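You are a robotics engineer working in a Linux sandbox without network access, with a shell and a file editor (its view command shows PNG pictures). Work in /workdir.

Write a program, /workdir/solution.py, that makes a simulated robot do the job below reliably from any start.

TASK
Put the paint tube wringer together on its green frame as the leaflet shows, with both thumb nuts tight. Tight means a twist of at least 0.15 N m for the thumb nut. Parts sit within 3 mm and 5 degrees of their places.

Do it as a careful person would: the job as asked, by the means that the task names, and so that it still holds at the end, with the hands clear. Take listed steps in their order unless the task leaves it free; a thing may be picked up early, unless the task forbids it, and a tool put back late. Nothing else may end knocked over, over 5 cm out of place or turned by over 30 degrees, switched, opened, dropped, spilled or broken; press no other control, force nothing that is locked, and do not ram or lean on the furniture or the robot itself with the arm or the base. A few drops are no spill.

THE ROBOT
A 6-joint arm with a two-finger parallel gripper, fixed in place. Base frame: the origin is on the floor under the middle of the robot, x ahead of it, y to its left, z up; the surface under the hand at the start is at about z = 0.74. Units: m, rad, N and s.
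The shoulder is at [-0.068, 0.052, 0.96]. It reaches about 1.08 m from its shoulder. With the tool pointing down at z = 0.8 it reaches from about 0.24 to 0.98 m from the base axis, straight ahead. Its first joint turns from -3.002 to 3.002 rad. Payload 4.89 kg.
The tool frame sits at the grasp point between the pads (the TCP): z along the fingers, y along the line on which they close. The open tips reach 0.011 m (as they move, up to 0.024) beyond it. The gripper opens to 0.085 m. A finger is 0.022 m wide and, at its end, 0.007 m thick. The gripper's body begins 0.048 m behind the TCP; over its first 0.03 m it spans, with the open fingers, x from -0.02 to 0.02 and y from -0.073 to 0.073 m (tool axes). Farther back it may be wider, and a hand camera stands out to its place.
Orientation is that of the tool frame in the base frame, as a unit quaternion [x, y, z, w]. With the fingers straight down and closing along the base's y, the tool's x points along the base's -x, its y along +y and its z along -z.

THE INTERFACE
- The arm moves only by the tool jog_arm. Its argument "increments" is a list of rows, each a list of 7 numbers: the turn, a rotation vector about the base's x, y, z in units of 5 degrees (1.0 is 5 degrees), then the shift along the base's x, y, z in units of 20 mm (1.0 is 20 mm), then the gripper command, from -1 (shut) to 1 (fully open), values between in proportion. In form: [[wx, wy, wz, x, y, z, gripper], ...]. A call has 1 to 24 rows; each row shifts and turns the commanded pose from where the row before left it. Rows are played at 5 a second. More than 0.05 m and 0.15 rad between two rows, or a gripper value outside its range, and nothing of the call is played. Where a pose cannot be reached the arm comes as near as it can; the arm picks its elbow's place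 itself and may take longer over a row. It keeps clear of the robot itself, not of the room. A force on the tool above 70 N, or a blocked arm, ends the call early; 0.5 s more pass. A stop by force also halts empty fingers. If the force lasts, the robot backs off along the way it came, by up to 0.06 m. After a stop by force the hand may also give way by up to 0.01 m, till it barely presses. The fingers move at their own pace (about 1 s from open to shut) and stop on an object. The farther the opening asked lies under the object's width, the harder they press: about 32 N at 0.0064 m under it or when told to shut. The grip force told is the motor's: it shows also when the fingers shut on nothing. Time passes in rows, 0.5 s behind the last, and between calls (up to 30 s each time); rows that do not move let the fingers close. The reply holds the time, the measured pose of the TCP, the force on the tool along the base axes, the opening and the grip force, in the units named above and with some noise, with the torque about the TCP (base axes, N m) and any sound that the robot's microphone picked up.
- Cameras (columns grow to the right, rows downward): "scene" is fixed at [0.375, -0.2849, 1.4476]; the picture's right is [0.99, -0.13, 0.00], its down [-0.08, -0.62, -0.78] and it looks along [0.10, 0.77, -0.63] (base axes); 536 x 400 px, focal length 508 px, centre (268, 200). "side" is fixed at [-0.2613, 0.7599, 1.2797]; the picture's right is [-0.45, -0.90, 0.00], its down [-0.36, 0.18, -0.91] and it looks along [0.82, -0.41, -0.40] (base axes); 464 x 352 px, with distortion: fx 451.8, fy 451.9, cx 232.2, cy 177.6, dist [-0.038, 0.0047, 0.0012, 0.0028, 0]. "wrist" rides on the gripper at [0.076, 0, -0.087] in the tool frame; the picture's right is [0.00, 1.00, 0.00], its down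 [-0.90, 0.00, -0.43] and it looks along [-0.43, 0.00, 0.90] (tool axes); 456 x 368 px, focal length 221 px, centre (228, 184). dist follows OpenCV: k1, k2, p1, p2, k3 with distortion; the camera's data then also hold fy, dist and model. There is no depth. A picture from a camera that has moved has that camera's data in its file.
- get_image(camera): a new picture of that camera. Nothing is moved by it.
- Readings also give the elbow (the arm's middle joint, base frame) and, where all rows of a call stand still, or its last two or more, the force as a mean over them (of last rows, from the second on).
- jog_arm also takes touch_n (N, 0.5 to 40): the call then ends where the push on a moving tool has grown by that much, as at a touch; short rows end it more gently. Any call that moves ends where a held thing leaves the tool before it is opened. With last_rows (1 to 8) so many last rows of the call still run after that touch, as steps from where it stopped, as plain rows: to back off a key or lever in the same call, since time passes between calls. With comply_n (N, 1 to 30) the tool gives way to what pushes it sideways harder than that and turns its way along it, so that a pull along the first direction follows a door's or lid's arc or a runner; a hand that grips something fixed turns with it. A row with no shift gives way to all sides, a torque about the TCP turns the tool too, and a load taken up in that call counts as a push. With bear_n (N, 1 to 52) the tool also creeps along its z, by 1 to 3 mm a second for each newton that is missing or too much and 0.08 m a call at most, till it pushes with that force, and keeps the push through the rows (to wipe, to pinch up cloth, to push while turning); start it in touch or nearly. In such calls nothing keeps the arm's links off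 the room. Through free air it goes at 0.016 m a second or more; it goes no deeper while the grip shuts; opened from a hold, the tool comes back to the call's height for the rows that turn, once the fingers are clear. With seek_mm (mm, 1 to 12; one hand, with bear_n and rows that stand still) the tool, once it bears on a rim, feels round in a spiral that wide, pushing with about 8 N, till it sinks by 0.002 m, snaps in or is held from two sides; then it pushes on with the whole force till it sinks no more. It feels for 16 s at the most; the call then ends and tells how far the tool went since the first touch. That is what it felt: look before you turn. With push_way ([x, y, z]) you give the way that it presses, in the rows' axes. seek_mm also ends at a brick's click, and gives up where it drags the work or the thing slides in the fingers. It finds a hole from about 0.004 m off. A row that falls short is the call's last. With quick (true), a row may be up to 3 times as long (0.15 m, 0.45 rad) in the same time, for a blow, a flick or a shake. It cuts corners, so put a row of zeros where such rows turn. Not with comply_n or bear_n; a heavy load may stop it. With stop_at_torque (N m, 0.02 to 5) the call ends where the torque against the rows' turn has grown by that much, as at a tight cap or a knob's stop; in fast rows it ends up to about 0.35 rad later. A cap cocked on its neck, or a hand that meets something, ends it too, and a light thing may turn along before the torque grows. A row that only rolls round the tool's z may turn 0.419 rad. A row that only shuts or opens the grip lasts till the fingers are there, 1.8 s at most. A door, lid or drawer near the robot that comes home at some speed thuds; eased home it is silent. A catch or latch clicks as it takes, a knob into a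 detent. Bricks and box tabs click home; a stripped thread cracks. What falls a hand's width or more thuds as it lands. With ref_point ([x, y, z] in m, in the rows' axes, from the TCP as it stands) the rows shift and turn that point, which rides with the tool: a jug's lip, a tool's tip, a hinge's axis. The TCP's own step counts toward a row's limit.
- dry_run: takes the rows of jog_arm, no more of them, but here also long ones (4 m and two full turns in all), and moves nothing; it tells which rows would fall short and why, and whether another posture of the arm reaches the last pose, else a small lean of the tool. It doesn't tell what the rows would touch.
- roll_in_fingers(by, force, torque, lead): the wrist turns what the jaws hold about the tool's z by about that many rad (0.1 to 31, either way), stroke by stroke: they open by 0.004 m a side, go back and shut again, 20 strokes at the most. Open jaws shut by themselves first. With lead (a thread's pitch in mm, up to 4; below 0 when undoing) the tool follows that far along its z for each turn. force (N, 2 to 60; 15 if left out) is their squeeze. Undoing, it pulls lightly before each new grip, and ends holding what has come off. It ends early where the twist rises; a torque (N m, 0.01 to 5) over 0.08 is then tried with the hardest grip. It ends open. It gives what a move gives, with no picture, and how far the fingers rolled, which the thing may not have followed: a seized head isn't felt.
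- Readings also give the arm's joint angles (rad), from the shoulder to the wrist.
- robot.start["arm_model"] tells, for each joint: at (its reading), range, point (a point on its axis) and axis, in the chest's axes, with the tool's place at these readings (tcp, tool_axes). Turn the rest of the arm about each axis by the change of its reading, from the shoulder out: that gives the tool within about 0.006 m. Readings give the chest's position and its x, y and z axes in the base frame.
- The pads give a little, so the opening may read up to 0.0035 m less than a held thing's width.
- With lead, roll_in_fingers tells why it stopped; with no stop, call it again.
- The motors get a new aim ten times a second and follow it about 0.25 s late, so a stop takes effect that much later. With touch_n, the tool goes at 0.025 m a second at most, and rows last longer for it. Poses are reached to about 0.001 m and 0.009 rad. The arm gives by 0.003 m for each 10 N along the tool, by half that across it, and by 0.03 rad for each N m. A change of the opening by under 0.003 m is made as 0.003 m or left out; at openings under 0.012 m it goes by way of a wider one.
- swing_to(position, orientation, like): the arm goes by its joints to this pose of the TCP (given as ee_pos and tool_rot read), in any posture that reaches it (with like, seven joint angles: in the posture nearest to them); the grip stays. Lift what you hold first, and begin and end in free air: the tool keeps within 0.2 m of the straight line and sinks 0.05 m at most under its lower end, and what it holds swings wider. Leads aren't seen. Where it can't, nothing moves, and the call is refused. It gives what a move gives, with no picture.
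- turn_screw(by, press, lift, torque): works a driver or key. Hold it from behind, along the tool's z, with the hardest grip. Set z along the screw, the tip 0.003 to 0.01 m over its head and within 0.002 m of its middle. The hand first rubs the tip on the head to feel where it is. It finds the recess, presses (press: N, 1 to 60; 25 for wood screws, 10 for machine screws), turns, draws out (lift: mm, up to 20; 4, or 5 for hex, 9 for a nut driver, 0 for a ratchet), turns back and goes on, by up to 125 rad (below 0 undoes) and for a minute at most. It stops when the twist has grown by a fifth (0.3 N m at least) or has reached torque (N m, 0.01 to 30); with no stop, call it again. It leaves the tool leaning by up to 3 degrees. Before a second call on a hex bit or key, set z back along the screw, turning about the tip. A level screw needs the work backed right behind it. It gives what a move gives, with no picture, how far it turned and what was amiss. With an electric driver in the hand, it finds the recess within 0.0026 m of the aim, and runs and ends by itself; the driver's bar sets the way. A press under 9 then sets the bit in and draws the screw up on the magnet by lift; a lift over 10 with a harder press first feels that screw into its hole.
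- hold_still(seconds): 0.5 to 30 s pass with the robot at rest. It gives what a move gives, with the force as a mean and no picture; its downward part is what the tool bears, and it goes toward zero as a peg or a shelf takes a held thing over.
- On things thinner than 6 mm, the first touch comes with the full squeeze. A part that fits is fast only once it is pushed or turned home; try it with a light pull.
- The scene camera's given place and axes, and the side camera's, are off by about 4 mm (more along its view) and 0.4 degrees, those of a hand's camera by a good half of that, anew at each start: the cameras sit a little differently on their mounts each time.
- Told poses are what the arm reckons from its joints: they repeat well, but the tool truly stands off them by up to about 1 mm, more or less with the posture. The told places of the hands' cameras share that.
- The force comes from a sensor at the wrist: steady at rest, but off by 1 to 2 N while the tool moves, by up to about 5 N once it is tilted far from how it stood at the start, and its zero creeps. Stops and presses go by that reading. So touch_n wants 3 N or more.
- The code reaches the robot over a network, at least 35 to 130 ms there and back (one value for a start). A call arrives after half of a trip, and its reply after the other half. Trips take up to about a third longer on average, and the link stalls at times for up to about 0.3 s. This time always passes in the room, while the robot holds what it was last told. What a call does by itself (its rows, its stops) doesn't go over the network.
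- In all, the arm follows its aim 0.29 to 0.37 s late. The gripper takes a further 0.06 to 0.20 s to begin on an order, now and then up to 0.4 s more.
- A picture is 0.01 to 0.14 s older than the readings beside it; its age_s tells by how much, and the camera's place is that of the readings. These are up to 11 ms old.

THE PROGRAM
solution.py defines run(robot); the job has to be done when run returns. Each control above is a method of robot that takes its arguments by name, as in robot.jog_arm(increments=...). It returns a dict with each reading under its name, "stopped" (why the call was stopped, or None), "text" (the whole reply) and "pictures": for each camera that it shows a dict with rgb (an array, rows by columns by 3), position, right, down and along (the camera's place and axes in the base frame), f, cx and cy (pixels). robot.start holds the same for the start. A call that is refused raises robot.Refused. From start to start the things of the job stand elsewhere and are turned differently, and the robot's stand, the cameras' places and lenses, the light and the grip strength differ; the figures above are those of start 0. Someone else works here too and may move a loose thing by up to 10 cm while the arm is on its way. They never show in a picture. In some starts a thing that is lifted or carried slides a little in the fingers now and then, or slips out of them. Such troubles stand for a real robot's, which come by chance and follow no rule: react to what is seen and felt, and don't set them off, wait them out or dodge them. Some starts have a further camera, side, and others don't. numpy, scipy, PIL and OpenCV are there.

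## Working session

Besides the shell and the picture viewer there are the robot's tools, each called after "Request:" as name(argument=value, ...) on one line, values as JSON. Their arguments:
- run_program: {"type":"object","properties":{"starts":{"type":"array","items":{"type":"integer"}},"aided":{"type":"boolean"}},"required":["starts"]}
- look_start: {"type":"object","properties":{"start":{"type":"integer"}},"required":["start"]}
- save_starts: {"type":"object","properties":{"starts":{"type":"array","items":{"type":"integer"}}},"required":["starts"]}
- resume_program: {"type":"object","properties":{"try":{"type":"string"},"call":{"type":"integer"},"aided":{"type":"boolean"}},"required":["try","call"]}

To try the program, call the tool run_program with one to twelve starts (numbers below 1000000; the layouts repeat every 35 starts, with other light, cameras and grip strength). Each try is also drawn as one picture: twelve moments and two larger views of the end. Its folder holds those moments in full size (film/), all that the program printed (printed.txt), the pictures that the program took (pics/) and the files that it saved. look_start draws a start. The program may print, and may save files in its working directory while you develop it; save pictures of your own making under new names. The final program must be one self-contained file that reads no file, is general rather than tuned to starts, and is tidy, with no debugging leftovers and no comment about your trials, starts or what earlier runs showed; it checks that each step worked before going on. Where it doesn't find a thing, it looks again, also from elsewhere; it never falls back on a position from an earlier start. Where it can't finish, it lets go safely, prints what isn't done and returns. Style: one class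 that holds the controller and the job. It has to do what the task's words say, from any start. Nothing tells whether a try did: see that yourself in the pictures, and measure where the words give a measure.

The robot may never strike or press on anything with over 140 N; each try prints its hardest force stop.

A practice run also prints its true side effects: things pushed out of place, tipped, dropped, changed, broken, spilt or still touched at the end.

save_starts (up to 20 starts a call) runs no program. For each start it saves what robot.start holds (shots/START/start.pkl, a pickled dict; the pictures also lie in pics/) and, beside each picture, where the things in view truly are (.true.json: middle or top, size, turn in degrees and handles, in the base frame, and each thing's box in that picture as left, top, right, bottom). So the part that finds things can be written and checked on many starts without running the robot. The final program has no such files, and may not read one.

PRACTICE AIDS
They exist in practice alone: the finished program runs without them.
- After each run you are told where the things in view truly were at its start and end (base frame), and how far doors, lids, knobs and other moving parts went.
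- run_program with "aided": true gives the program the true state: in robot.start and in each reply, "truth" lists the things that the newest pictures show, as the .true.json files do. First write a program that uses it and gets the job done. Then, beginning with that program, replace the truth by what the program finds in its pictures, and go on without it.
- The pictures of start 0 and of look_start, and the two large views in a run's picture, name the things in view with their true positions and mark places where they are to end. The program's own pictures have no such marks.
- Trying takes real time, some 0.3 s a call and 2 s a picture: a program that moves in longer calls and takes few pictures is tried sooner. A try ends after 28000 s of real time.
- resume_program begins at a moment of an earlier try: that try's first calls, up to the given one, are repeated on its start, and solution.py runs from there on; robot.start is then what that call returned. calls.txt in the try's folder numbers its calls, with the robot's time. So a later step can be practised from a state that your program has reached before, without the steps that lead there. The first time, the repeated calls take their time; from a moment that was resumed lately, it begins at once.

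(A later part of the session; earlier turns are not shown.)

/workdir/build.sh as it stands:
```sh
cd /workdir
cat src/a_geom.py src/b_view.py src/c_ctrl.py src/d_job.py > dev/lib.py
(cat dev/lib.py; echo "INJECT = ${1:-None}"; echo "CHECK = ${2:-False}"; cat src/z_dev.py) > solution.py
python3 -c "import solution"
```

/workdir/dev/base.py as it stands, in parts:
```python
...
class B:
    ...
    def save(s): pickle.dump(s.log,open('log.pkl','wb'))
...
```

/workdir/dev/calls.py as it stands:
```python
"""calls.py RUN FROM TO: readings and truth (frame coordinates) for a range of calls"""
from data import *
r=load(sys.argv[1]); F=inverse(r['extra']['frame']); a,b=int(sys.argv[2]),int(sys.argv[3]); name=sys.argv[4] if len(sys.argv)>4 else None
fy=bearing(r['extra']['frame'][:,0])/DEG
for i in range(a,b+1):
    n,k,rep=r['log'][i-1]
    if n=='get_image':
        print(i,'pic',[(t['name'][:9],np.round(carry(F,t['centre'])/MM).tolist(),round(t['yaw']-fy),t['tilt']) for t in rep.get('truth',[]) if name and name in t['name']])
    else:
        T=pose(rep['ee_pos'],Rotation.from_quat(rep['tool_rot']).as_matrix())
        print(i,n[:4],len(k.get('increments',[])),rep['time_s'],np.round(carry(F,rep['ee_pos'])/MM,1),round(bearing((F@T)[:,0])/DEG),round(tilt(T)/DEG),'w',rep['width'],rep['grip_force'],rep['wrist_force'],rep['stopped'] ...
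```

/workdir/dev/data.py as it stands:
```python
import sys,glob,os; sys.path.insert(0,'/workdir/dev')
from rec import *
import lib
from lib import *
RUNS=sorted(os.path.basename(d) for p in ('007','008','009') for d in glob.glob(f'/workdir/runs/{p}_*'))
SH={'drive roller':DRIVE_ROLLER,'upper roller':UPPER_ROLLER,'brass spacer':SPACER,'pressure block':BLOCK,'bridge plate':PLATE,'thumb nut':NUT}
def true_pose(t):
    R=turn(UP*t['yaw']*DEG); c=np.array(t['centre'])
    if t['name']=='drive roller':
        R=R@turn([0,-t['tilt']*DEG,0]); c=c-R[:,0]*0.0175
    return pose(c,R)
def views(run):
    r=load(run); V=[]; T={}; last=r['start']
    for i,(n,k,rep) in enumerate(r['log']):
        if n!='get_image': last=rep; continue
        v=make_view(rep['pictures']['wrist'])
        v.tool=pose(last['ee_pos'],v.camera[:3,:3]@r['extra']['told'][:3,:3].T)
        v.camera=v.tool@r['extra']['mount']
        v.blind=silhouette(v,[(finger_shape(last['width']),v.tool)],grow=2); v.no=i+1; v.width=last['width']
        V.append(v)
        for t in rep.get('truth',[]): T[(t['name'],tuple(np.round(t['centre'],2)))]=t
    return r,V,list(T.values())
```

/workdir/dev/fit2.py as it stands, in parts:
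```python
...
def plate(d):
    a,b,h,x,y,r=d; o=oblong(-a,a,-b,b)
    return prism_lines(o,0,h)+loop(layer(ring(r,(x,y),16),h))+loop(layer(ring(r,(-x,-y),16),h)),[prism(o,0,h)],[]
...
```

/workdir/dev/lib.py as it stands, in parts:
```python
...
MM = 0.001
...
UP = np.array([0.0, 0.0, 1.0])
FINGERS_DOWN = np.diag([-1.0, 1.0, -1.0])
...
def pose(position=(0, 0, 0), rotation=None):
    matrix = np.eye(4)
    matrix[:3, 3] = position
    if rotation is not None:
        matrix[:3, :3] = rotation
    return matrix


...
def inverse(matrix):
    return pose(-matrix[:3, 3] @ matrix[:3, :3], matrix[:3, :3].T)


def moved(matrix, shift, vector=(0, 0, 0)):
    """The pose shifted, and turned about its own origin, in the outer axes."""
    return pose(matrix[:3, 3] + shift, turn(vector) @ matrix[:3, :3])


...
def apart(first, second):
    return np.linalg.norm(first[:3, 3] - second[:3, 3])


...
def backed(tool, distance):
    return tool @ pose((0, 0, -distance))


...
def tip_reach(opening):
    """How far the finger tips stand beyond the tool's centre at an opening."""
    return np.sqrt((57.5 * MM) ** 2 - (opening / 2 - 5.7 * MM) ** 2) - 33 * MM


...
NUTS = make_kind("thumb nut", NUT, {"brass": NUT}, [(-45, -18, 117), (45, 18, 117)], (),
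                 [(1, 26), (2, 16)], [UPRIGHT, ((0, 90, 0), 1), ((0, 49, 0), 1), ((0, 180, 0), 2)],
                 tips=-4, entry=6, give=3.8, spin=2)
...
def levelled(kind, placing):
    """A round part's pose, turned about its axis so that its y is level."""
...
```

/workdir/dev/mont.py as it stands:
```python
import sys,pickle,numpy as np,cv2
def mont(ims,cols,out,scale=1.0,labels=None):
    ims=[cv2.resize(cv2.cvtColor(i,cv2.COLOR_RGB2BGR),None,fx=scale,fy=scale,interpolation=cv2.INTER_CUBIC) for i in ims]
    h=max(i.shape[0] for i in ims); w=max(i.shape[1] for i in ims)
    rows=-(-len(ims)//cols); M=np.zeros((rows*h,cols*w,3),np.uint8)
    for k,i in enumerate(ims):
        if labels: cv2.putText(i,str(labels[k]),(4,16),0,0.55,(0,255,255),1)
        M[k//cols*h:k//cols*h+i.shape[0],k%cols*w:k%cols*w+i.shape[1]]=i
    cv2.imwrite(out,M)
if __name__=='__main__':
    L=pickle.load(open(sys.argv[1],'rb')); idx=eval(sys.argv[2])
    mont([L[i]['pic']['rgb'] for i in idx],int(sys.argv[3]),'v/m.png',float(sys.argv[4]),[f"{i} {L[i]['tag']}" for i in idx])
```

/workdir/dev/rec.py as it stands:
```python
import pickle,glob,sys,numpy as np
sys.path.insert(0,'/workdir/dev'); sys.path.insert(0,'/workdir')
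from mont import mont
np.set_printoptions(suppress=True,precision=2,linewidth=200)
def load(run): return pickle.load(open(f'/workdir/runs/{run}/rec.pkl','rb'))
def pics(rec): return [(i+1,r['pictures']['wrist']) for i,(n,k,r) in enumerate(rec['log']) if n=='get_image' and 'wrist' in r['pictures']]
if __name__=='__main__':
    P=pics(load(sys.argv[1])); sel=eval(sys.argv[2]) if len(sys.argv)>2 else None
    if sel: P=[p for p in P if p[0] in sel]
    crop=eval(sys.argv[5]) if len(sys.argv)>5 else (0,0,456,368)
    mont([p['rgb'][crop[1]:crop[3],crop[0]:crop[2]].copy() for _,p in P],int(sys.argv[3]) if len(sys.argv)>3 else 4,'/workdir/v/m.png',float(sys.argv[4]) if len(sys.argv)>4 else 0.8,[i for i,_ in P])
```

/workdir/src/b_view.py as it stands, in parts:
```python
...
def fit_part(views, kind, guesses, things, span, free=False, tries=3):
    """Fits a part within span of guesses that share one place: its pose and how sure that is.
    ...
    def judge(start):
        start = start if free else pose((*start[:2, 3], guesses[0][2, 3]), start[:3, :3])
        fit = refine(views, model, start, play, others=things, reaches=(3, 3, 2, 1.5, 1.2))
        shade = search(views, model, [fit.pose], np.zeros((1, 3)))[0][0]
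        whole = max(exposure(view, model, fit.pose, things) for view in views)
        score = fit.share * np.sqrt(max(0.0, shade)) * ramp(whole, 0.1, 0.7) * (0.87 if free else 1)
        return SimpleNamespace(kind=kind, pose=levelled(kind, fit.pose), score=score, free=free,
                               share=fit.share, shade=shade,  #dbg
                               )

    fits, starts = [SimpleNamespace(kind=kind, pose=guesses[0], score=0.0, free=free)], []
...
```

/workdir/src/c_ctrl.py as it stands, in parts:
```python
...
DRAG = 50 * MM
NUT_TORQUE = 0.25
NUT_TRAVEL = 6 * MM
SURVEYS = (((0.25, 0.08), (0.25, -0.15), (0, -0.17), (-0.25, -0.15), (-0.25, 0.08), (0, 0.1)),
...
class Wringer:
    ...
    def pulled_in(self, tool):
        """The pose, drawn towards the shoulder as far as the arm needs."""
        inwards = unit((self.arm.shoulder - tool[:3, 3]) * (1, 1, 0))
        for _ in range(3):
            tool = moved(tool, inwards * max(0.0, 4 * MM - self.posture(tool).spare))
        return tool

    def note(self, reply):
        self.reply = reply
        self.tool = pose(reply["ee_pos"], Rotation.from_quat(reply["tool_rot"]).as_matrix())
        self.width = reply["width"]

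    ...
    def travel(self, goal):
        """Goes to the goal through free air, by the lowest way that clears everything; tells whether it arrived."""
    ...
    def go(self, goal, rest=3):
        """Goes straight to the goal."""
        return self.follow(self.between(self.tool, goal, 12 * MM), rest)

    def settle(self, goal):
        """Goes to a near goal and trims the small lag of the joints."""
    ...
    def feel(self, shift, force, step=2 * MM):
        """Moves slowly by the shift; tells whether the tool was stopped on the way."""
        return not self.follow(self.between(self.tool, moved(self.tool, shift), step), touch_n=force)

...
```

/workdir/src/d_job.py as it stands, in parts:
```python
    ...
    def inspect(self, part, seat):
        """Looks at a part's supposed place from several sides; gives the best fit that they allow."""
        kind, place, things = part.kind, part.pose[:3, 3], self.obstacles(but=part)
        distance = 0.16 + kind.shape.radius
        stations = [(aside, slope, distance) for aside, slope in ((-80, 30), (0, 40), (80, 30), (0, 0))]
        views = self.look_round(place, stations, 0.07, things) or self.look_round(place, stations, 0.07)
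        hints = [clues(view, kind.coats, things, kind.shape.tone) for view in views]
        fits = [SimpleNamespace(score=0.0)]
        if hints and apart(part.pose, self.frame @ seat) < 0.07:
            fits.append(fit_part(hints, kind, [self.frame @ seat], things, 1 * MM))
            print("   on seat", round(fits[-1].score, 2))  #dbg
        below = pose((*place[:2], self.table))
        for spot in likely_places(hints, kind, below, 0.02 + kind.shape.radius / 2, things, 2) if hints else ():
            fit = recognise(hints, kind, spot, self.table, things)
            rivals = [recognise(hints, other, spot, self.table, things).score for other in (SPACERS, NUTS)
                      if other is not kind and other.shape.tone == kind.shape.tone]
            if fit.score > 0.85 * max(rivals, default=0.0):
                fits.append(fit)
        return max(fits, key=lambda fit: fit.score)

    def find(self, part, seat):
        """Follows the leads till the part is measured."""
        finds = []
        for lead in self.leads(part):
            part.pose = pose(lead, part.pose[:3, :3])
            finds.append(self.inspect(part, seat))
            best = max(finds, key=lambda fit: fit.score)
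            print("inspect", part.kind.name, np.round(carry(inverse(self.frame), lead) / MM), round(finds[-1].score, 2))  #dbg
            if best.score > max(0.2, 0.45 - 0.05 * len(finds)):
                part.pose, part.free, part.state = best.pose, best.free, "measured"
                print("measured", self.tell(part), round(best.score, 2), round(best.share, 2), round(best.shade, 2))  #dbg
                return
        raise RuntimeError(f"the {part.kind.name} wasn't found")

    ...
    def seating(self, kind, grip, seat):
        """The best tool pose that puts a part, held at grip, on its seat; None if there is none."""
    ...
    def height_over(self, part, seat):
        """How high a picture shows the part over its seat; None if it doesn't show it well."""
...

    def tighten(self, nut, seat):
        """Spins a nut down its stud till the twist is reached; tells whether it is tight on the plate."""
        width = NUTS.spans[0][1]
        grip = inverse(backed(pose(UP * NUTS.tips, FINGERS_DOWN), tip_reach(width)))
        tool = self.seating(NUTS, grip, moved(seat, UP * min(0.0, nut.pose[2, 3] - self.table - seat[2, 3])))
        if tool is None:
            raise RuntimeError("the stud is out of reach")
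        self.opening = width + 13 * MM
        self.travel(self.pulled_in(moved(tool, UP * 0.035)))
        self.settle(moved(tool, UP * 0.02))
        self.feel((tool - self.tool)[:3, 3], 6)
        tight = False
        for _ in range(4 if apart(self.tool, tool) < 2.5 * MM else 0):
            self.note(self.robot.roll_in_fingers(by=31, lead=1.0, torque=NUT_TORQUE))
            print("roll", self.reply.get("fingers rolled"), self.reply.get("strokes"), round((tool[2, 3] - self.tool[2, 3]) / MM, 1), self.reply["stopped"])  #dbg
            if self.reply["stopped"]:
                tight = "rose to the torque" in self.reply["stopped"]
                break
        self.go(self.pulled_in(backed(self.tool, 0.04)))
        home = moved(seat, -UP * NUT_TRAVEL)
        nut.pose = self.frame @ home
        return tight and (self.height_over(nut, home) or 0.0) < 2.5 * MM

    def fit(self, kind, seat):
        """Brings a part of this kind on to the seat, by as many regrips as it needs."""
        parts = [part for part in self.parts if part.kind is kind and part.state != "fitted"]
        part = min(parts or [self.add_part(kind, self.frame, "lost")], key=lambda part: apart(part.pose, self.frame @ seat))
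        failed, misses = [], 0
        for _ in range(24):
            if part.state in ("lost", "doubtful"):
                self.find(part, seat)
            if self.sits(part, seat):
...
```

```bash
cd /workdir && cat runs/023_start77/notes.txt | pr -2 -t -w 100
```

```text
start 22.0					  28 -31.3 0.05 0.0252 46.0
2 -4.6 -0.17 0.0252 22.0			  26 -29.2 0.09 0.0252 44.0
4 -6.3 -0.24 0.0252 22.0			  24 -27.3 0.06 0.0252 43.0
6 -8.5 -0.29 0.0252 23.0			  22 -25.3 0.11 0.0252 41.0
8 -10.3 -0.25 0.0252 25.0			  20 -23.3 0.11 0.0252 39.0
10 -12.3 -0.26 0.0252 27.0			  18 -21.4 0.11 0.0252 38.0
12 -14.4 -0.23 0.0252 29.0			  16 -19.4 0.14 0.0252 36.0
14 -16.4 -0.19 0.0252 31.0			  14 -17.3 0.18 0.0252 34.0
16 -18.5 -0.18 0.0252 33.0			  12 -15.5 0.17 0.0252 33.0
18 -20.7 -0.14 0.0252 35.0			  10 -13.4 0.2 0.0252 31.0
20 -22.7 -0.11 0.0252 37.0			  8 -11.4 0.22 0.0252 30.0
22 -24.6 -0.09 0.0252 39.0			  6 -9.6 0.25 0.0252 29.0
24 -26.7 -0.07 0.0252 41.0			  4 -7.6 0.32 0.0252 27.0
26 -28.7 -0.08 0.0252 43.0			  2 -5.7 0.33 0.0252 26.0
28 -30.8 -0.09 0.0252 45.0			  0 -3.7 0.36 0.0252 24.0
30 -32.8 -0.05 0.0252 47.0			  -2 -1.4 0.34 0.0255 23.0
32 -34.8 -0.06 0.0252 49.0			  -4 0.6 0.32 0.0255 23.0
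34 -36.8 -0.05 0.0252 51.0			  -6 2.4 0.28 0.0255 22.0
36 -38.8 -0.05 0.0252 53.0			  -8 4.7 0.17 0.0255 22.0
38 -40.9 -0.05 0.0252 55.0			  -10 6.4 0.25 0.0261 22.0
40 -43.0 -0.02 0.0252 57.0			  -12 8.7 0.24 0.0261 21.0
42 -45.0 0.0 0.0252 59.0			  -14 10.6 0.19 0.0261 21.0
44 -47.1 -0.01 0.0252 61.0			  -16 12.6 0.16 0.0261 21.0
46 -49.1 -0.02 0.0252 63.0			  -18 14.8 0.15 0.0261 21.0
48 -51.1 -0.02 0.0252 65.0			  -20 16.7 0.08 0.0261 21.0
50 -53.1 -0.03 0.0252 67.0			  -22 18.7 0.1 0.0255 21.0
48 -51.1 0.03 0.0252 65.0			  -24 20.9 0.04 0.0255 21.0
46 -49.1 0.02 0.0252 63.0			  -26 22.8 0.03 0.0252 21.0
44 -47.0 0.02 0.0252 61.0			  -28 24.7 0.11 0.0252 21.0
42 -44.9 0.02 0.0252 59.0			  -30 26.5 0.2 0.0252 21.0
40 -42.9 0.01 0.0252 57.0			  -32 28.5 0.27 0.0252 21.0
38 -40.9 0.01 0.0252 55.0			  -34 30.6 0.37 0.0255 20.0
36 -38.9 0.03 0.0252 53.0			  -36 32.2 0.37 0.0255 20.0
34 -37.2 0.02 0.0252 52.0			  -38 34.6 0.29 0.0255 20.0
32 -35.3 0.06 0.0252 50.0			  -40 36.5 0.28 0.0255 19.0
30 -33.3 0.04 0.0252 48.0
```

```bash
cd /workdir && for d in runs/0*; do if [ -f $d/notes.txt ] && grep -q "\] roll" $d/notes.txt; then echo "$(basename $d) grip $(grep '\] closed' $d/notes.txt | tail -1 | awk '{print $4}') $(grep '\] roll' $d/notes.txt | awk '{printf "%.0f/%s/%s%s ", $3,$4,$5,($6=="None"?"":"*")}')"; fi; done
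```

```text
014_start0 grip 31.8 18/7/3.3 16/6/4.7 4/4/4.4* 18/7/2.0 16/6/4.6 4/4/5.1* 
014_start1 grip 25.2 18/7/2.1 16/6/3.6 4/4/4.4* 18/7/2.7 16/6/4.3 4/4/4.2* 
014_start2 grip 22.6 18/7/1.1 16/6/3.9 5/4/4.8* 18/7/1.6 16/6/4.0 8/7/4.1* 
015_start10 grip 43.9 18/7/2.5 16/6/5.3 4/4/5.4* 18/7/3.9 16/6/5.4 4/4/5.6* 
015_start11 grip 43.9 18/7/1.4 16/6/3.2 4/4/3.6* 18/7/1.8 16/6/3.0 4/4/3.4* 
015_start4 grip 31.3 18/7/2.4 16/6/5.0 4/4/4.7* 18/7/2.6 16/6/3.8 4/4/3.2* 
015_start6 grip 42.7 18/7/2.8 16/6/4.7 4/4/4.6* 18/7/1.7 16/6/3.8 4/4/4.0* 
015_start7 grip 33.5 18/7/1.7 16/6/3.7 3/4/3.9* 18/7/2.7 16/6/3.9 4/4/4.0* 
015_start8 grip 36.8 18/7/1.5 16/6/2.3 4/4/2.0* 18/7/1.9 16/6/3.2 4/4/3.5* 
015_start9 grip 20.2 18/7/2.7 16/6/5.2 16/7/6.1 14/8/9.4 0/2/9.4* 18/7/2.3 16/6/5.3 13/6/6.4 16/6/8.0 0/2/7.6* 
017_start10 grip 43.7 18/7/1.6 16/6/4.1 4/4/4.8* 18/7/4.5 16/6/7.1 4/4/7.2* 
018_start11 grip 43.7 18/7/3.8 16/6/4.6 4/4/4.9* 18/7/0.9 16/6/3.2 4/4/3.7* 
018_start23 grip 36.7 18/7/1.7 16/6/3.4 4/4/3.5* 18/7/2.1 16/6/5.1 4/4/4.8* 
018_start27 grip 27.8 18/7/1.8 16/6/5.1 4/4/6.0* 18/7/1.9 16/6/3.5 4/4/3.7* 
018_start33 grip 25.8 18/7/0.7 16/6/3.6 4/4/3.8* 18/7/2.5 16/6/5.0 4/4/6.2* 
019_start0 grip 31.8 18/7/3.2 16/6/5.3 4/4/5.0* 18/7/1.2 16/6/2.8 4/4/3.2* 
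019_start1 grip 25.0 18/7/1.6 16/6/3.4 4/4/3.5* 18/7/3.4 16/6/4.7 4/4/5.5* 
019_start2 grip 22.7 18/7/1.5 16/6/3.4 10/7/3.8 0/2/3.7* 18/7/0.5 16/6/2.2 8/7/3.3* 
020_start12 grip 28.9 18/7/1.7 16/6/3.4 4/4/3.9* 18/7/2.6 16/6/4.9 4/4/5.2* 
020_start3 grip 31.8 18/7/1.8 16/6/4.5 4/4/4.3* 18/7/1.8 16/6/3.2 4/4/4.5* 
020_start5 grip 44.3 18/7/1.3 16/6/2.3 4/4/3.3* 18/7/1.4 16/6/3.5 4/4/3.8* 
021_start17 grip 31.7 18/7/3.2 16/6/4.9 4/4/4.9* 18/7/2.4 16/6/4.0 4/4/4.3* 
021_start19 grip 27.3 18/7/3.4 16/6/3.7 4/4/3.2* 18/7/2.0 16/6/5.5 4/4/6.5* 
021_start22 grip 37.3 18/7/1.4 16/6/3.2 4/4/3.4* 18/7/2.0 16/6/3.3 4/4/3.4* 
021_start25 grip 30.1 18/7/3.6 16/6/6.7 4/4/6.6* 18/7/0.9 16/6/3.1 4/4/4.2* 
021_start29 grip 26.1 18/7/3.4 16/6/5.0 4/4/5.4* 18/7/3.0 16/6/5.9 4/4/5.7* 
021_start34 grip 43.6 18/7/2.5 16/6/4.4 4/4/4.8* 18/7/0.2 16/6/2.3 4/4/2.8* 
022_start54 grip 20.7 18/7/4.0 16/6/5.3 12/8/5.0 12/8/5.3 15/7/0.3 8/8/0.7 13/10/1.1 5/7/2.7* 18/7/3.6 16/6/6.5 8/7/7.3* 
022_start77 grip 29.4 18/7/1.4 16/6/2.2 4/4/2.3* 18/7/1.7 16/6/3.3 4/4/3.0* 
```

```bash
cd /workdir && cat > dev/exp_twist2.py <<'E'
import numpy as np
def run(robot):
    out=open('notes.txt','w')
    place=np.array(robot.start['ee_pos'])
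    def yaw():
        r=robot.get_image(camera='wrist')
        return min((t for t in r['truth'] if t['name']=='thumb nut'),key=lambda t:np.linalg.norm(t['centre']-place))['yaw']
    print('start',yaw(),file=out)
    for torque in (0.22,0.2,0.2,0.19):
        r=robot.roll_in_fingers(by=31,lead=1.0,torque=torque,force=60)
        print(torque,r['fingers rolled'],r['strokes'],r['stopped'],r['ee_pos'][2]-place[2],yaw(),r['joint angles'][-1],file=out,flush=True)
        if r['stopped']: break
    total=0
    robot.jog_arm(increments=[[0,0,0,0,0,0,-1]]*3)
    for step,count in ((2,32),):
        for k in range(count):
            r=robot.jog_arm(increments=[[0,0,step/5,0,0,0,-1]])
            total+=step
            print(total,round(np.degrees(r['joint angles'][-1]),1),r['wrist_torque'][2],r['width'],yaw(),r['stopped'] or '',[l for l in r['text'].split('\n') if 'sound' in l or 'heard' in l] or '',file=out,flush=True)
E
cp dev/exp_twist2.py solution.py; sed -n 412,415p runs/022_start54/calls.txt
```

```text
412 1162.7 s roll_in_fingers
413 1224.5 s roll_in_fingers
414 1301.7 s roll_in_fingers
415 1378.9 s roll_in_fingers
```

Request:
resume_program(try="022_start54", call=414, aided=true)

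```text
start 54: the program ran to its end; ended at 1494 s after 72 calls; force stops 0; side effects: wr nut1 is still touched; picture: runs/024_start54/film.png
truly, at the start (base frame, m): drive roller middle [0.759, 0.242, 0.758], turned -79.0 degrees; upper roller middle [0.808, 0.442, 0.753], turned 28.0 degrees; brass spacer middle [0.506, 0.341, 0.746], turned -156.0 degrees; pressure block middle [0.54, 0.603, 0.747], turned -25.0 degrees; brass spacer middle [0.633, 0.581, 0.746], turned -126.0 degrees; pressure block middle [0.704, 0.548, 0.747], turned -92.0 degrees; bridge plate middle [0.555, 0.256, 0.745], turned 91.0 degrees; thumb nut middle [0.374, 0.456, 0.748], turned -178.0 degrees; thumb nut middle [0.477, 0.567, 0.748], turned -39.0 degrees; roller rest middle [0.701, 0.343, 0.753], turned -56.0 degrees
truly, at the end (base frame, m): drive roller middle [0.621, 0.468, 0.782], turned -45.0 degrees; upper roller middle [0.608, 0.482, 0.81], turned -45.0 degrees; brass spacer middle [0.64, 0.449, 0.796], turned 135.0 degrees; pressure block middle [0.576, 0.513, 0.825], turned -45.0 degrees; brass spacer middle [0.576, 0.513, 0.796], turned -45.0 degrees; pressure block middle [0.64, 0.449, 0.825], turned -45.0 degrees; bridge plate middle [0.608, 0.481, 0.838], turned 135.0 degrees; thumb nut middle [0.374, 0.456, 0.748], turned -178.0 degrees; thumb nut middle [0.564, 0.5, 0.851], turned -66.0 degrees; roller rest middle [0.704, 0.338, 0.753], turned -55.0 degrees; leaflet middle [0.833, 0.676, 0.873], turned -41.0 degrees; red colour block middle [0.297, 0.764, 0.748], turned -39.0 degrees; pink colour block middle [0.357, 0.824, 0.748], turned -52.0 degrees; teal colour block middle [0.237, 0.704, 0.748], turned -39.0 degrees; yellow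 colour block middle [0.417, 0.884, 0.748], turned -42.0 degrees
```

```bash
cd /workdir && cat runs/024_start54/notes.txt | pr -2 -t -w 170; cd dev; python3 calls.py 022_start54 403 425 nut | cut -c1-170
```

```text
start -67.0									     30 -58.3 -0.01 0.0256 -68.0
0.22 10.489 7 None 0.00019999999999997797 -69.0 2.662				     32 -60.4 -0.01 0.0252 -68.0
0.2 12.566 5 None -0.0004999999999999449 -71.0 2.639				     34 -62.3 -0.11 0.0252 -68.0
0.2 0.0 2 the twist at the wrist rose to the torque asked for -0.0002999999999999669 36 -64.1 -0.17 0.0252 -68.0
2 -30.3 -0.13 0.0252 -71.0							     38 -65.9 -0.22 0.0252 -68.0
4 -32.1 -0.2 0.0252 -70.0							     40 -67.9 -0.22 0.0256 -67.0
6 -33.9 -0.24 0.0252 -70.0							     42 -69.9 -0.2 0.0256 -67.0
8 -35.6 -0.21 0.0256 -70.0							     44 -72.0 -0.18 0.0256 -67.0
10 -38.1 -0.18 0.0256 -70.0							     46 -74.0 -0.18 0.0256 -67.0
12 -40.2 -0.15 0.0256 -69.0							     48 -75.9 -0.14 0.0259 -66.0
14 -42.1 -0.14 0.0259 -69.0							     50 -77.7 -0.13 0.0259 -66.0
16 -44.0 -0.14 0.0259 -69.0							     52 -80.1 -0.11 0.0259 -66.0
18 -46.2 -0.14 0.0259 -69.0							     54 -82.0 -0.11 0.0259 -66.0
20 -48.0 -0.11 0.0259 -69.0							     56 -84.1 -0.1 0.0259 -66.0
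22 -50.0 -0.08 0.0259 -69.0							     58 -86.1 -0.06 0.0256 -66.0
24 -52.0 -0.09 0.0259 -68.0							     60 -88.1 -0.07 0.0256 -66.0
26 -54.0 -0.06 0.0256 -68.0							     62 -89.9 -0.02 0.0256 -66.0
28 -56.2 -0.04 0.0256 -68.0							     64 -92.0 0.01 0.0252 -66.0
403 pic [('thumb nut', [-149.0, -183.0, 8.0], -133, 0), ('thumb nut', [-45.0, -17.0, 117.0], 4, 0)]
404 jog_ 4 1087.4 [-44.3 -18.  172.7] -100 0 w 0.0396 0.1 [0.8, 0.9, -0.1]  
405 jog_ 5 1089.2 [-45.  -18.6 156.9] -100 0 w 0.0396 0.1 [0.3, 0.5, 0.0]  
406 jog_ 3 1090.5 [-45.7 -18.  156.9] -100 0 w 0.0396 0.1 [-0.1, 0.6, 0.1]  
407 jog_ 3 1091.9 [-44.8 -17.3 157. ] -100 0 w 0.0396 0.0 [0.3, 0.8, -0.5]  
408 jog_ 3 1093.2 [-44.4 -18.1 156.9] -100 0 w 0.0396 0.1 [0.3, 0.6, -0.1]  
409 jog_ 3 1094.6 [-45.2 -18.6 157.1] -100 0 w 0.0396 0.1 [0.3, 0.7, -0.1]  
410 jog_ 3 1095.9 [-45.7 -17.7 157. ] -100 0 w 0.0396 0.0 [0.4, 0.5, -0.1]  
411 jog_ 10 1098.7 [-44.5 -18.2 136.7] -100 0 w 0.0396 0.0 [0.9, 1.0, -0.3]  
412 roll 0 1162.7 [-44.9 -17.  133. ] 110 1 w 0.0383 0.1 [0.2, 0.8, 0.1]  
413 roll 0 1224.5 [-44.5 -18.  131.7] 109 1 w 0.0383 0.1 [0.1, 0.7, -0.6]  
414 roll 0 1301.7 [-44.8 -17.5 132. ] 172 1 w 0.0389 0.1 [0.3, 0.9, 0.1]  
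415 roll 0 1378.9 [-44.9 -17.3 131.7] 142 1 w 0.0389 0.0 [-0.1, 0.8, -0.4]  
416 jog_ 7 1381.0 [-44.7 -17.4 171.2] 142 1 w 0.0389 0.1 [-0.1, 0.8, -0.6]  
417 jog_ 9 1387.2 [-51.2 -20.2 184.8] -170 5 w 0.0851 0.0 [0.1, 0.4, -0.2]  
418 pic [('thumb nut', [-149.0, -183.0, 8.0], -133, 0), ('thumb nut', [-45.0, -17.0, 111.0], -24, 0)]
419 jog_ 14 1390.9 [-45.  -36.6 182.9] -91 14 w 0.0851 0.1 [0.7, 0.4, -0.6]  
420 pic [('thumb nut', [-149.0, -183.0, 8.0], -133, 0), ('thumb nut', [-45.0, -17.0, 111.0], -24, 0)]
421 jog_ 14 1394.7 [-38.  -17.7 184. ] -10 4 w 0.0851 0.1 [0.2, 1.0, -0.2]  
422 pic [('thumb nut', [-149.0, -183.0, 8.0], -133, 0), ('thumb nut', [-45.0, -17.0, 111.0], -24, 0)]
423 jog_ 14 1398.5 [-44.4  13.4 177. ] -90 25 w 0.0851 0.1 [0.1, 1.1, -0.1]  
424 pic [('thumb nut', [-149.0, -183.0, 8.0], -133, 0), ('thumb nut', [-45.0, -17.0, 111.0], -24, 0)]
425 jog_ 11 1420.5 [-51.8 -61.  178.6] -99 35 w 0.0416 0.0 [0.5, 0.3, -0.8]  
```

```bash
cd /workdir/dev && grep -n "bridge" ../runs/021_start19/notes.txt | cut -c1-170 | tail -12; awk '/grip bridge/{f=1} f{print} /grip thumb/{if(f) exit}' ../runs/021_start19/notes.txt | cut -c1-170 | tail -25
```

```text
6:[26] found bridge plate [ 120.9 -196.6    4.2] x[-0.71  0.7   0.  ] z[0. 0. 1.] seen  | err [ 0.2  1.5 -0.2] yaw 0 tilt 0 vs 0,0 0.78
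112:[223] grip bridge plate 8 tilt 0 regrips 0 gap 13.3 width 0.056
113:[225] sight bridge plate 0.71 [-1.  -0.3  0.1] 0
120:[238] insert bridge plate 0 short 8.0 [-0.   0.1] [-0.2, 0.1, 1.1] [0.02, -0.12, 0.01]
122:[240] insert bridge plate sought short 4.6 [-0.9  1.3] [1.1, 4.0, 1.5] [0.05, -0.12, 0.22]
123:[243] height bridge plate [0.71 0.73 0.54] [0.9 1.5 5.9]
[223] grip bridge plate 8 tilt 0 regrips 0 gap 13.3 width 0.056
[225] sight bridge plate 0.71 [-1.  -0.3  0.1] 0
[227] down [0.5 0.2 0.1] [-0.5, 0.0, 1.1]
[228] closed 0.056 27.0 [-0.9, 0.1, 1.1]
[232] hold 0.37 [-0.2 -0.2 16.6] [ 0.2 -0.2  0. ] [-0.  -8.9 -0.4]
[232] line up: frame 0.78 [-0.19  0.12 -0.01] off [ 0.6 -2.6 -8.7]
[234] hold 0.33 [ 0.3 -0.1 16.7] [0.5 0.1 0.1] [ 0.   0.2 -0.2]
[234] line up: frame 0.83 [-0.26 -0.46 -0.  ] off [-0.3 -0.6  0.2]
[238] insert bridge plate 0 short 8.0 [-0.   0.1] [-0.2, 0.1, 1.1] [0.02, -0.12, 0.01]
[239] seek None [0.0011, -0.0014, -0.0028]
[240] insert bridge plate sought short 4.6 [-0.9  1.3] [1.1, 4.0, 1.5] [0.05, -0.12, 0.22]
[243] height bridge plate [0.71 0.73 0.54] [0.9 1.5 5.9]
[243] grip thumb nut 5 tilt 0 regrips 0 gap 13.2 width 0.026000000000000002
```

```bash
cd /workdir/dev && python3 calls.py 021_start19 225 243 bridge | cut -c1-170; grep -h "\] hold" ../runs/0{18,19,20,21,22}*/notes.txt | awk '{print $3}' | sort -n | awk '{a[NR]=$1} END{print a[1],a[int(NR*.05)],a[int(NR*.25)],a[int(NR*.5)],NR}'; python3 rec.py 021_start19 "[232,234,243]" 3 1
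```

```text
[0.31 [0.51 0.46 0.6 349Traceback (most recent call last):
  File "/workdir/dev/calls.py", line 3, in <module>
    r=load(sys.argv[1]); F=inverse(r['extra']['frame']); a,b=int(sys.argv[2]),int(sys.argv[3]); name=sys.argv[4] if len(sys.argv)>4 else None
  File "/workdir/dev/rec.py", line 5, in load
    def load(run): return pickle.load(open(f'/workdir/runs/{run}/rec.pkl','rb'))
                                      ~~~~^^^^^^^^^^^^^^^^^^^^^^^^^^^^^^^^^^^^^
FileNotFoundError: [Errno 2] No such file or directory: '/workdir/runs/021_start19/rec.pkl'
Traceback (most recent call last):
  File "/workdir/dev/rec.py", line 8, in <module>
    P=pics(load(sys.argv[1])); sel=eval(sys.argv[2]) if len(sys.argv)>2 else None
           ~~~~^^^^^^^^^^^^^
  File "/workdir/dev/rec.py", line 5, in load
    def load(run): return pickle.load(open(f'/workdir/runs/{run}/rec.pkl','rb'))
                                      ~~~~^^^^^^^^^^^^^^^^^^^^^^^^^^^^^^^^^^^^^
FileNotFoundError: [Errno 2] No such file or directory: '/workdir/runs/021_start19/rec.pkl'
```

View /workdir/v/m.png

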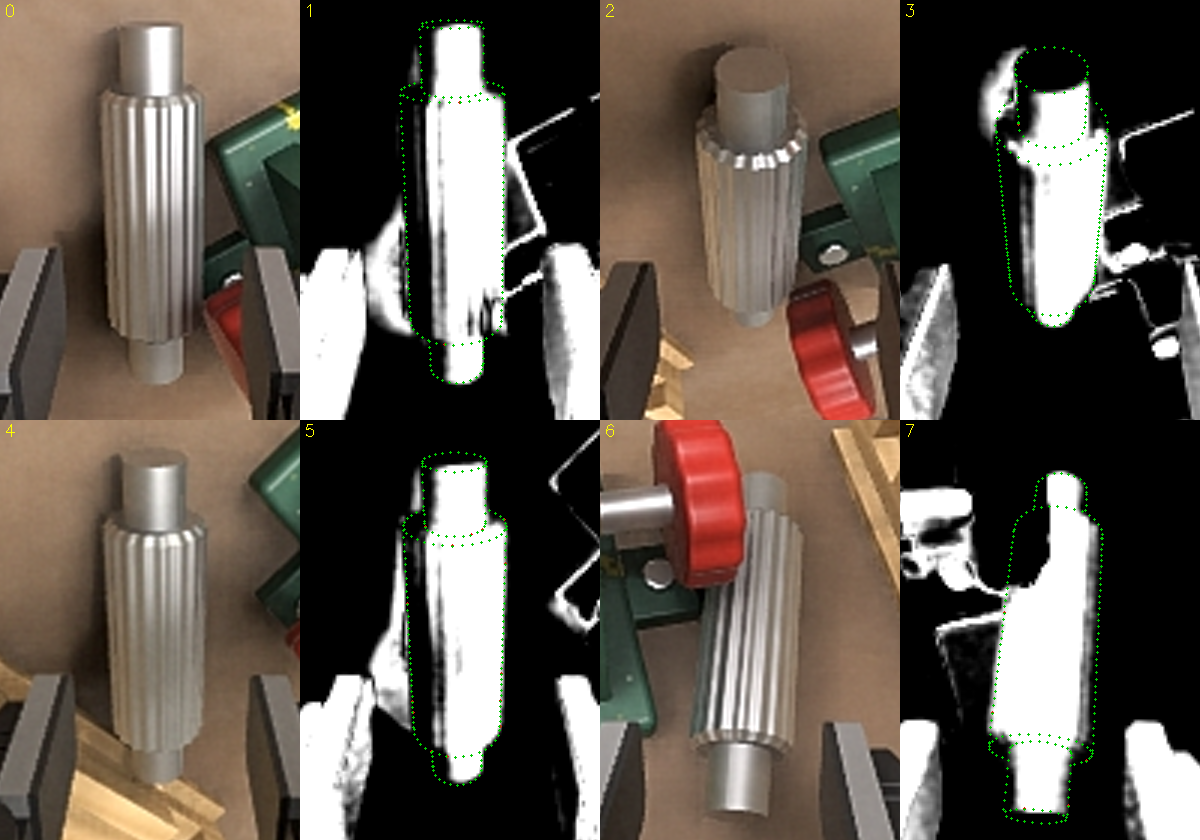

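```bash
cd /workdir && ls runs/021_start19/pics | tail -30 | tr '\n' ' '; grep -n "get_image" runs/021_start19/calls.txt | awk '$1+0>220 && $1+0<250' | head; grep -h "\] hold" runs/0{17,18,19,20,21,22}*/notes.txt | grep -E "\[ ?-?[0-9.]+ +-?([3-9]|1[0-9])\.[0-9]* +-?[0-9.]+ *\]$" | head -20
```

```text
347_wrist.json 347_wrist.png 349_wrist.json 349_wrist.png 357_wrist.json 357_wrist.png 359_wrist.json 359_wrist.png 364_wrist.json 364_wrist.png 379_wrist.json 379_wrist.png 384_wrist.json 384_wrist.png 388_wrist.json 388_wrist.png 392_wrist.json 392_wrist.png 395_wrist.json 395_wrist.png 398_wrist.json 398_wrist.png 401_wrist.json 401_wrist.png 404_wrist.json 404_wrist.png 407_wrist.json 407_wrist.png 408_wrist.json 408_wrist.png 223:223 502.4 s get_image
225:225 506.6 s get_image
232:232 521.9 s get_image
234:234 523.8 s get_image
243:243 554.2 s get_image
245:245 558.9 s get_image
[232] hold 0.37 [-0.2 -0.2 16.6] [ 0.2 -0.2  0. ] [-0.  -8.9 -0.4]
[43] hold 0.53 [-6.   0.  16.9] [-0.2  0.  -0. ] [-0.  -3.4 -0.1]
```

```bash
cd /workdir && python3 - <<'E'
from PIL import Image
ims=[Image.open(f'runs/021_start19/pics/{n}_wrist.png') for n in (225,232,234,243)]
m=Image.new('RGB',(456*2,368*2))
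for i,im in enumerate(ims): m.paste(im,(456*(i%2),368*(i//2)))
m.resize((1368,1104)).save('v/plate19.png')
E
ls runs/021_start19/pics | grep -c true; ls runs/021_start19/
```

```text
0
calls.txt
film
film.png
notes.txt
pics
printed.txt
solution.pyTraceback (most recent call last):
  File "<stdin>", line 2, in <module>
    fp = builtins.open(filename, "rb")
FileNotFoundError: [Errno 2] No such file or directory: 'runs/021_start19/pics/225_wrist.png'
```

View /workdir/v/plate19.png

```text
The path /workdir/v/plate19.png does not exist. Please provide a valid path.
```

```bash
cd /workdir && ls runs/021_start19/pics | grep png | tr '\n' ' '; ls runs/021_start19/film
```

```text
000_scene.png 000_side.png 000_wrist.png 002_wrist.png 005_wrist.png 007_wrist.png 010_wrist.png 012_wrist.png 015_wrist.png 017_wrist.png 020_wrist.png 022_wrist.png 025_wrist.png 027_wrist.png 030_wrist.png 032_wrist.png 035_wrist.png 037_wrist.png 040_wrist.png 042_wrist.png 045_wrist.png 054_wrist.png 056_wrist.png 064_wrist.png 066_wrist.png 077_wrist.png 079_wrist.png 082_wrist.png 084_wrist.png 086_wrist.png 089_wrist.png 092_wrist.png 095_wrist.png 097_wrist.png 099_wrist.png 102_wrist.png 110_wrist.png 115_wrist.png 127_wrist.png 130_wrist.png 137_wrist.png 140_wrist.png 146_wrist.png 155_wrist.png 157_wrist.png 159_wrist.png 162_wrist.png 164_wrist.png 167_wrist.png 174_wrist.png 177_wrist.png 188_wrist.png 191_wrist.png 193_wrist.png 195_wrist.png 197_wrist.png 199_wrist.png 202_wrist.png 204_wrist.png 206_wrist.png 208_wrist.png 210_wrist.png 212_wrist.png 215_wrist.png 217_wrist.png 224_wrist.png 232_wrist.png 238_wrist.png 240_wrist.png 248_wrist.png 250_wrist.png 255_wrist.png 257_wrist.png 265_wrist.png 267_wrist.png 277_wrist.png 279_wrist.png 289_wrist.png 292_wrist.png 294_wrist.png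 296_wrist.png 298_wrist.png 300_wrist.png 303_wrist.png 305_wrist.png 307_wrist.png 310_wrist.png 313_wrist.png 320_wrist.png 327_wrist.png 337_wrist.png 347_wrist.png 349_wrist.png 357_wrist.png 359_wrist.png 364_wrist.png 379_wrist.png 384_wrist.png 388_wrist.png 392_wrist.png 395_wrist.png 398_wrist.png 401_wrist.png 404_wrist.png 407_wrist.png 408_wrist.png 00_0s.png
01_29s.png
02_90s.png
03_139s.png
04_174s.png
05_237s.png
06_312s.png
07_412s.png
08_511s.png
09_645s.png
10_855s.png
11_1082s.png
```

```bash
cd /workdir && python3 - <<'E'
from PIL import Image
import glob
calls=[int(l.split()[0]) for l in open('runs/021_start19/calls.txt') if 'get_image' in l]
files=sorted(glob.glob('runs/021_start19/pics/*_wrist.png'))[1:]
print(len(calls),len(files))
ims=[Image.open(files[calls.index(n)]) for n in (225,232,234,243)]
m=Image.new('RGB',(456*2,368*2))
for i,im in enumerate(ims): m.paste(im,(456*(i%2),368*(i//2)))
m.resize((1368,1104)).save('v/plate19.png')
E
```

```text
103 103
```

View /workdir/v/plate19.png

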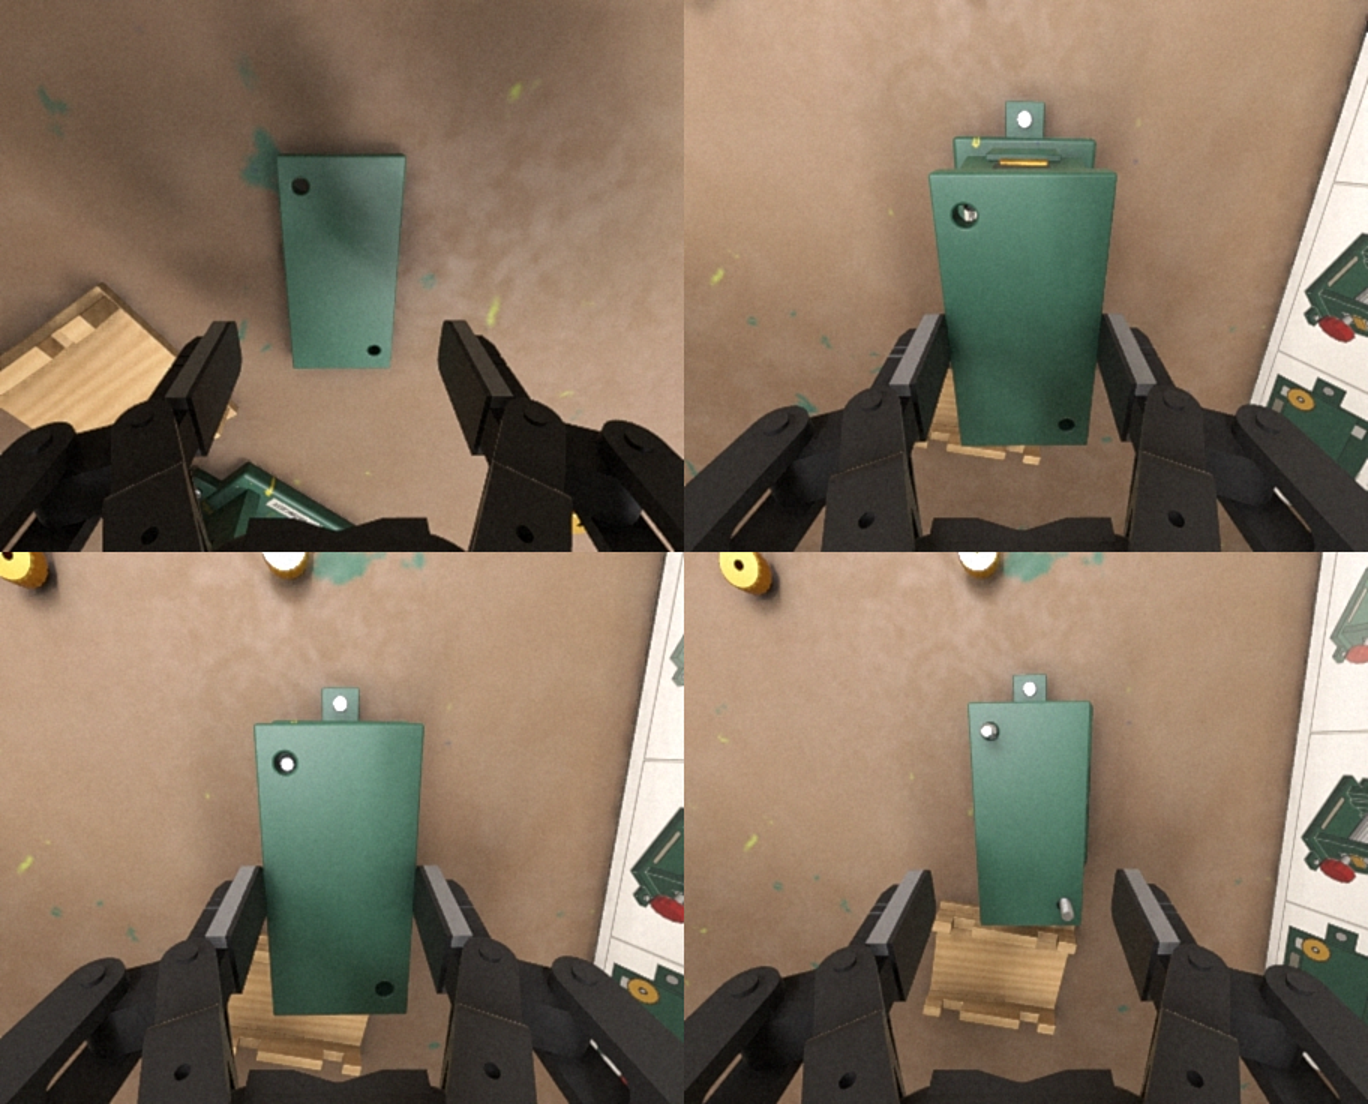

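```bash
cd /workdir && python3 - <<'E'
import re
p='src/c_ctrl.py'; s=open(p).read()
s=s.replace("NUT_TORQUE = 0.25\n","NUT_TORQUES = (0.25, 0.25, 0.25, 0.22, 0.2, 0.19, 0.18, 0.18)\n")
open(p,'w').write(s)
p='src/d_job.py'; s=open(p).read()
old=s[s.index("    def tighten(self"):s.index("    def fit(self, kind")]
new='''    def tighten(self, nut, seat):
        """Spins a nut down its stud till the twist is reached; tells whether it is tight on the plate.

        Weak fingers slip before the first twist is reached, so later rounds ask for less of a margin.
        """
        width, home = NUTS.spans[0][1], moved(seat, -UP * NUT_TRAVEL)
        grip = inverse(backed(pose(UP * NUTS.tips, FINGERS_DOWN), tip_reach(width)))
        tool = self.seating(NUTS, grip, moved(seat, UP * min(0.0, nut.pose[2, 3] - self.table - seat[2, 3])))
        if tool is None:
            raise RuntimeError("the stud is out of reach")
        self.opening = width + 13 * MM
        self.travel(self.pulled_in(moved(tool, UP * 0.035)))
        self.settle(moved(tool, UP * 0.02))
        self.feel((tool - self.tool)[:3, 3], 6)
        tight, lowest = False, (self.frame @ home @ inverse(grip))[2, 3]
        for torque in NUT_TORQUES if apart(self.tool, tool) < 2.5 * MM else ():
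            if self.tool[2, 3] < lowest:
                self.go(moved(self.tool, UP * (lowest + 1.5 * MM - self.tool[2, 3])))
            self.note(self.robot.roll_in_fingers(by=31, lead=1.0, torque=torque))
            print("roll", self.reply.get("fingers rolled"), self.reply.get("strokes"), round((tool[2, 3] - self.tool[2, 3]) / MM, 1), self.reply["stopped"])  #dbg
            if self.reply["stopped"]:
                tight = "rose to the torque" in self.reply["stopped"]
                break
        self.go(self.pulled_in(backed(self.tool, 0.04)))
        nut.pose = self.frame @ home
        return tight and (self.height_over(nut, home) or 0.0) < 2.5 * MM

'''
s=s.replace(old,new)
old='''        if hints and apart(part.pose, self.frame @ seat) < 0.07:
            fits.append(fit_part(hints, kind, [self.frame @ seat], things, 1 * MM))
            print("   on seat", round(fits[-1].score, 2))  #dbg
'''
new='''        if hints and apart(part.pose, self.frame @ seat) < 0.07:
            for depth in (0, NUT_TRAVEL / 2, NUT_TRAVEL) if kind is NUTS else (0,):
                fits.append(fit_part(hints, kind, [self.frame @ moved(seat, -UP * depth)], things, 1 * MM))
                print("   on seat", round(fits[-1].score, 2))  #dbg
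'''
assert old in s
s=s.replace(old,new)
open(p,'w').write(s)
p='src/b_view.py'; s=open(p).read()
old='''        return SimpleNamespace(kind=kind, pose=levelled(kind, fit.pose), score=score, free=free,
                               share=fit.share, shade=shade,  #dbg
                               )
'''
new='''        return SimpleNamespace(kind=kind, pose=levelled(kind, fit.pose), score=score, free=free)
'''
assert old in s
s=s.replace(old,new)
open(p,'w').write(s)
p='src/d_job.py'; s=open(p).read()
s=s.replace('''round(best.score, 2), round(best.share, 2), round(best.shade, 2))  #dbg''','''round(best.score, 2), 0.0, 0.0)  #dbg''')
open(p,'w').write(s)
E
sh build.sh None False; awk 'length>120 && !/#dbg/ {print FILENAME": "FNR": "length}' src/[a-d]*.py; cat dev/data.py | head -30; python3 -m pyflakes --version; python3 -m pycodestyle --version
```

```text
src/b_view.py: 238: 121
src/b_view.py: 264: 121
src/b_view.py: 283: 122
src/d_job.py: 58: 126
src/d_job.py: 243: 138
src/d_job.py: 253: 124
src/d_job.py: 445: 124
import sys,glob,os; sys.path.insert(0,'/workdir/dev')
from rec import *
import lib
from lib import *
RUNS=sorted(os.path.basename(d) for p in ('007','008','009') for d in glob.glob(f'/workdir/runs/{p}_*'))
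SH={'drive roller':DRIVE_ROLLER,'upper roller':UPPER_ROLLER,'brass spacer':SPACER,'pressure block':BLOCK,'bridge plate':PLATE,'thumb nut':NUT}
def true_pose(t):
    R=turn(UP*t['yaw']*DEG); c=np.array(t['centre'])
    if t['name']=='drive roller':
        R=R@turn([0,-t['tilt']*DEG,0]); c=c-R[:,0]*0.0175
    return pose(c,R)
def views(run):
    r=load(run); V=[]; T={}; last=r['start']
    for i,(n,k,rep) in enumerate(r['log']):
        if n!='get_image': last=rep; continue
        v=make_view(rep['pictures']['wrist'])
        v.tool=pose(last['ee_pos'],v.camera[:3,:3]@r['extra']['told'][:3,:3].T)
        v.camera=v.tool@r['extra']['mount']
        v.blind=silhouette(v,[(finger_shape(last['width']),v.tool)],grow=2); v.no=i+1; v.width=last['width']
        V.append(v)
        for t in rep.get('truth',[]): T[(t['name'],tuple(np.round(t['centre'],2)))]=t
    return r,V,list(T.values())
python3.13: No module named pyflakes
python3.13: No module named pycodestyle
```

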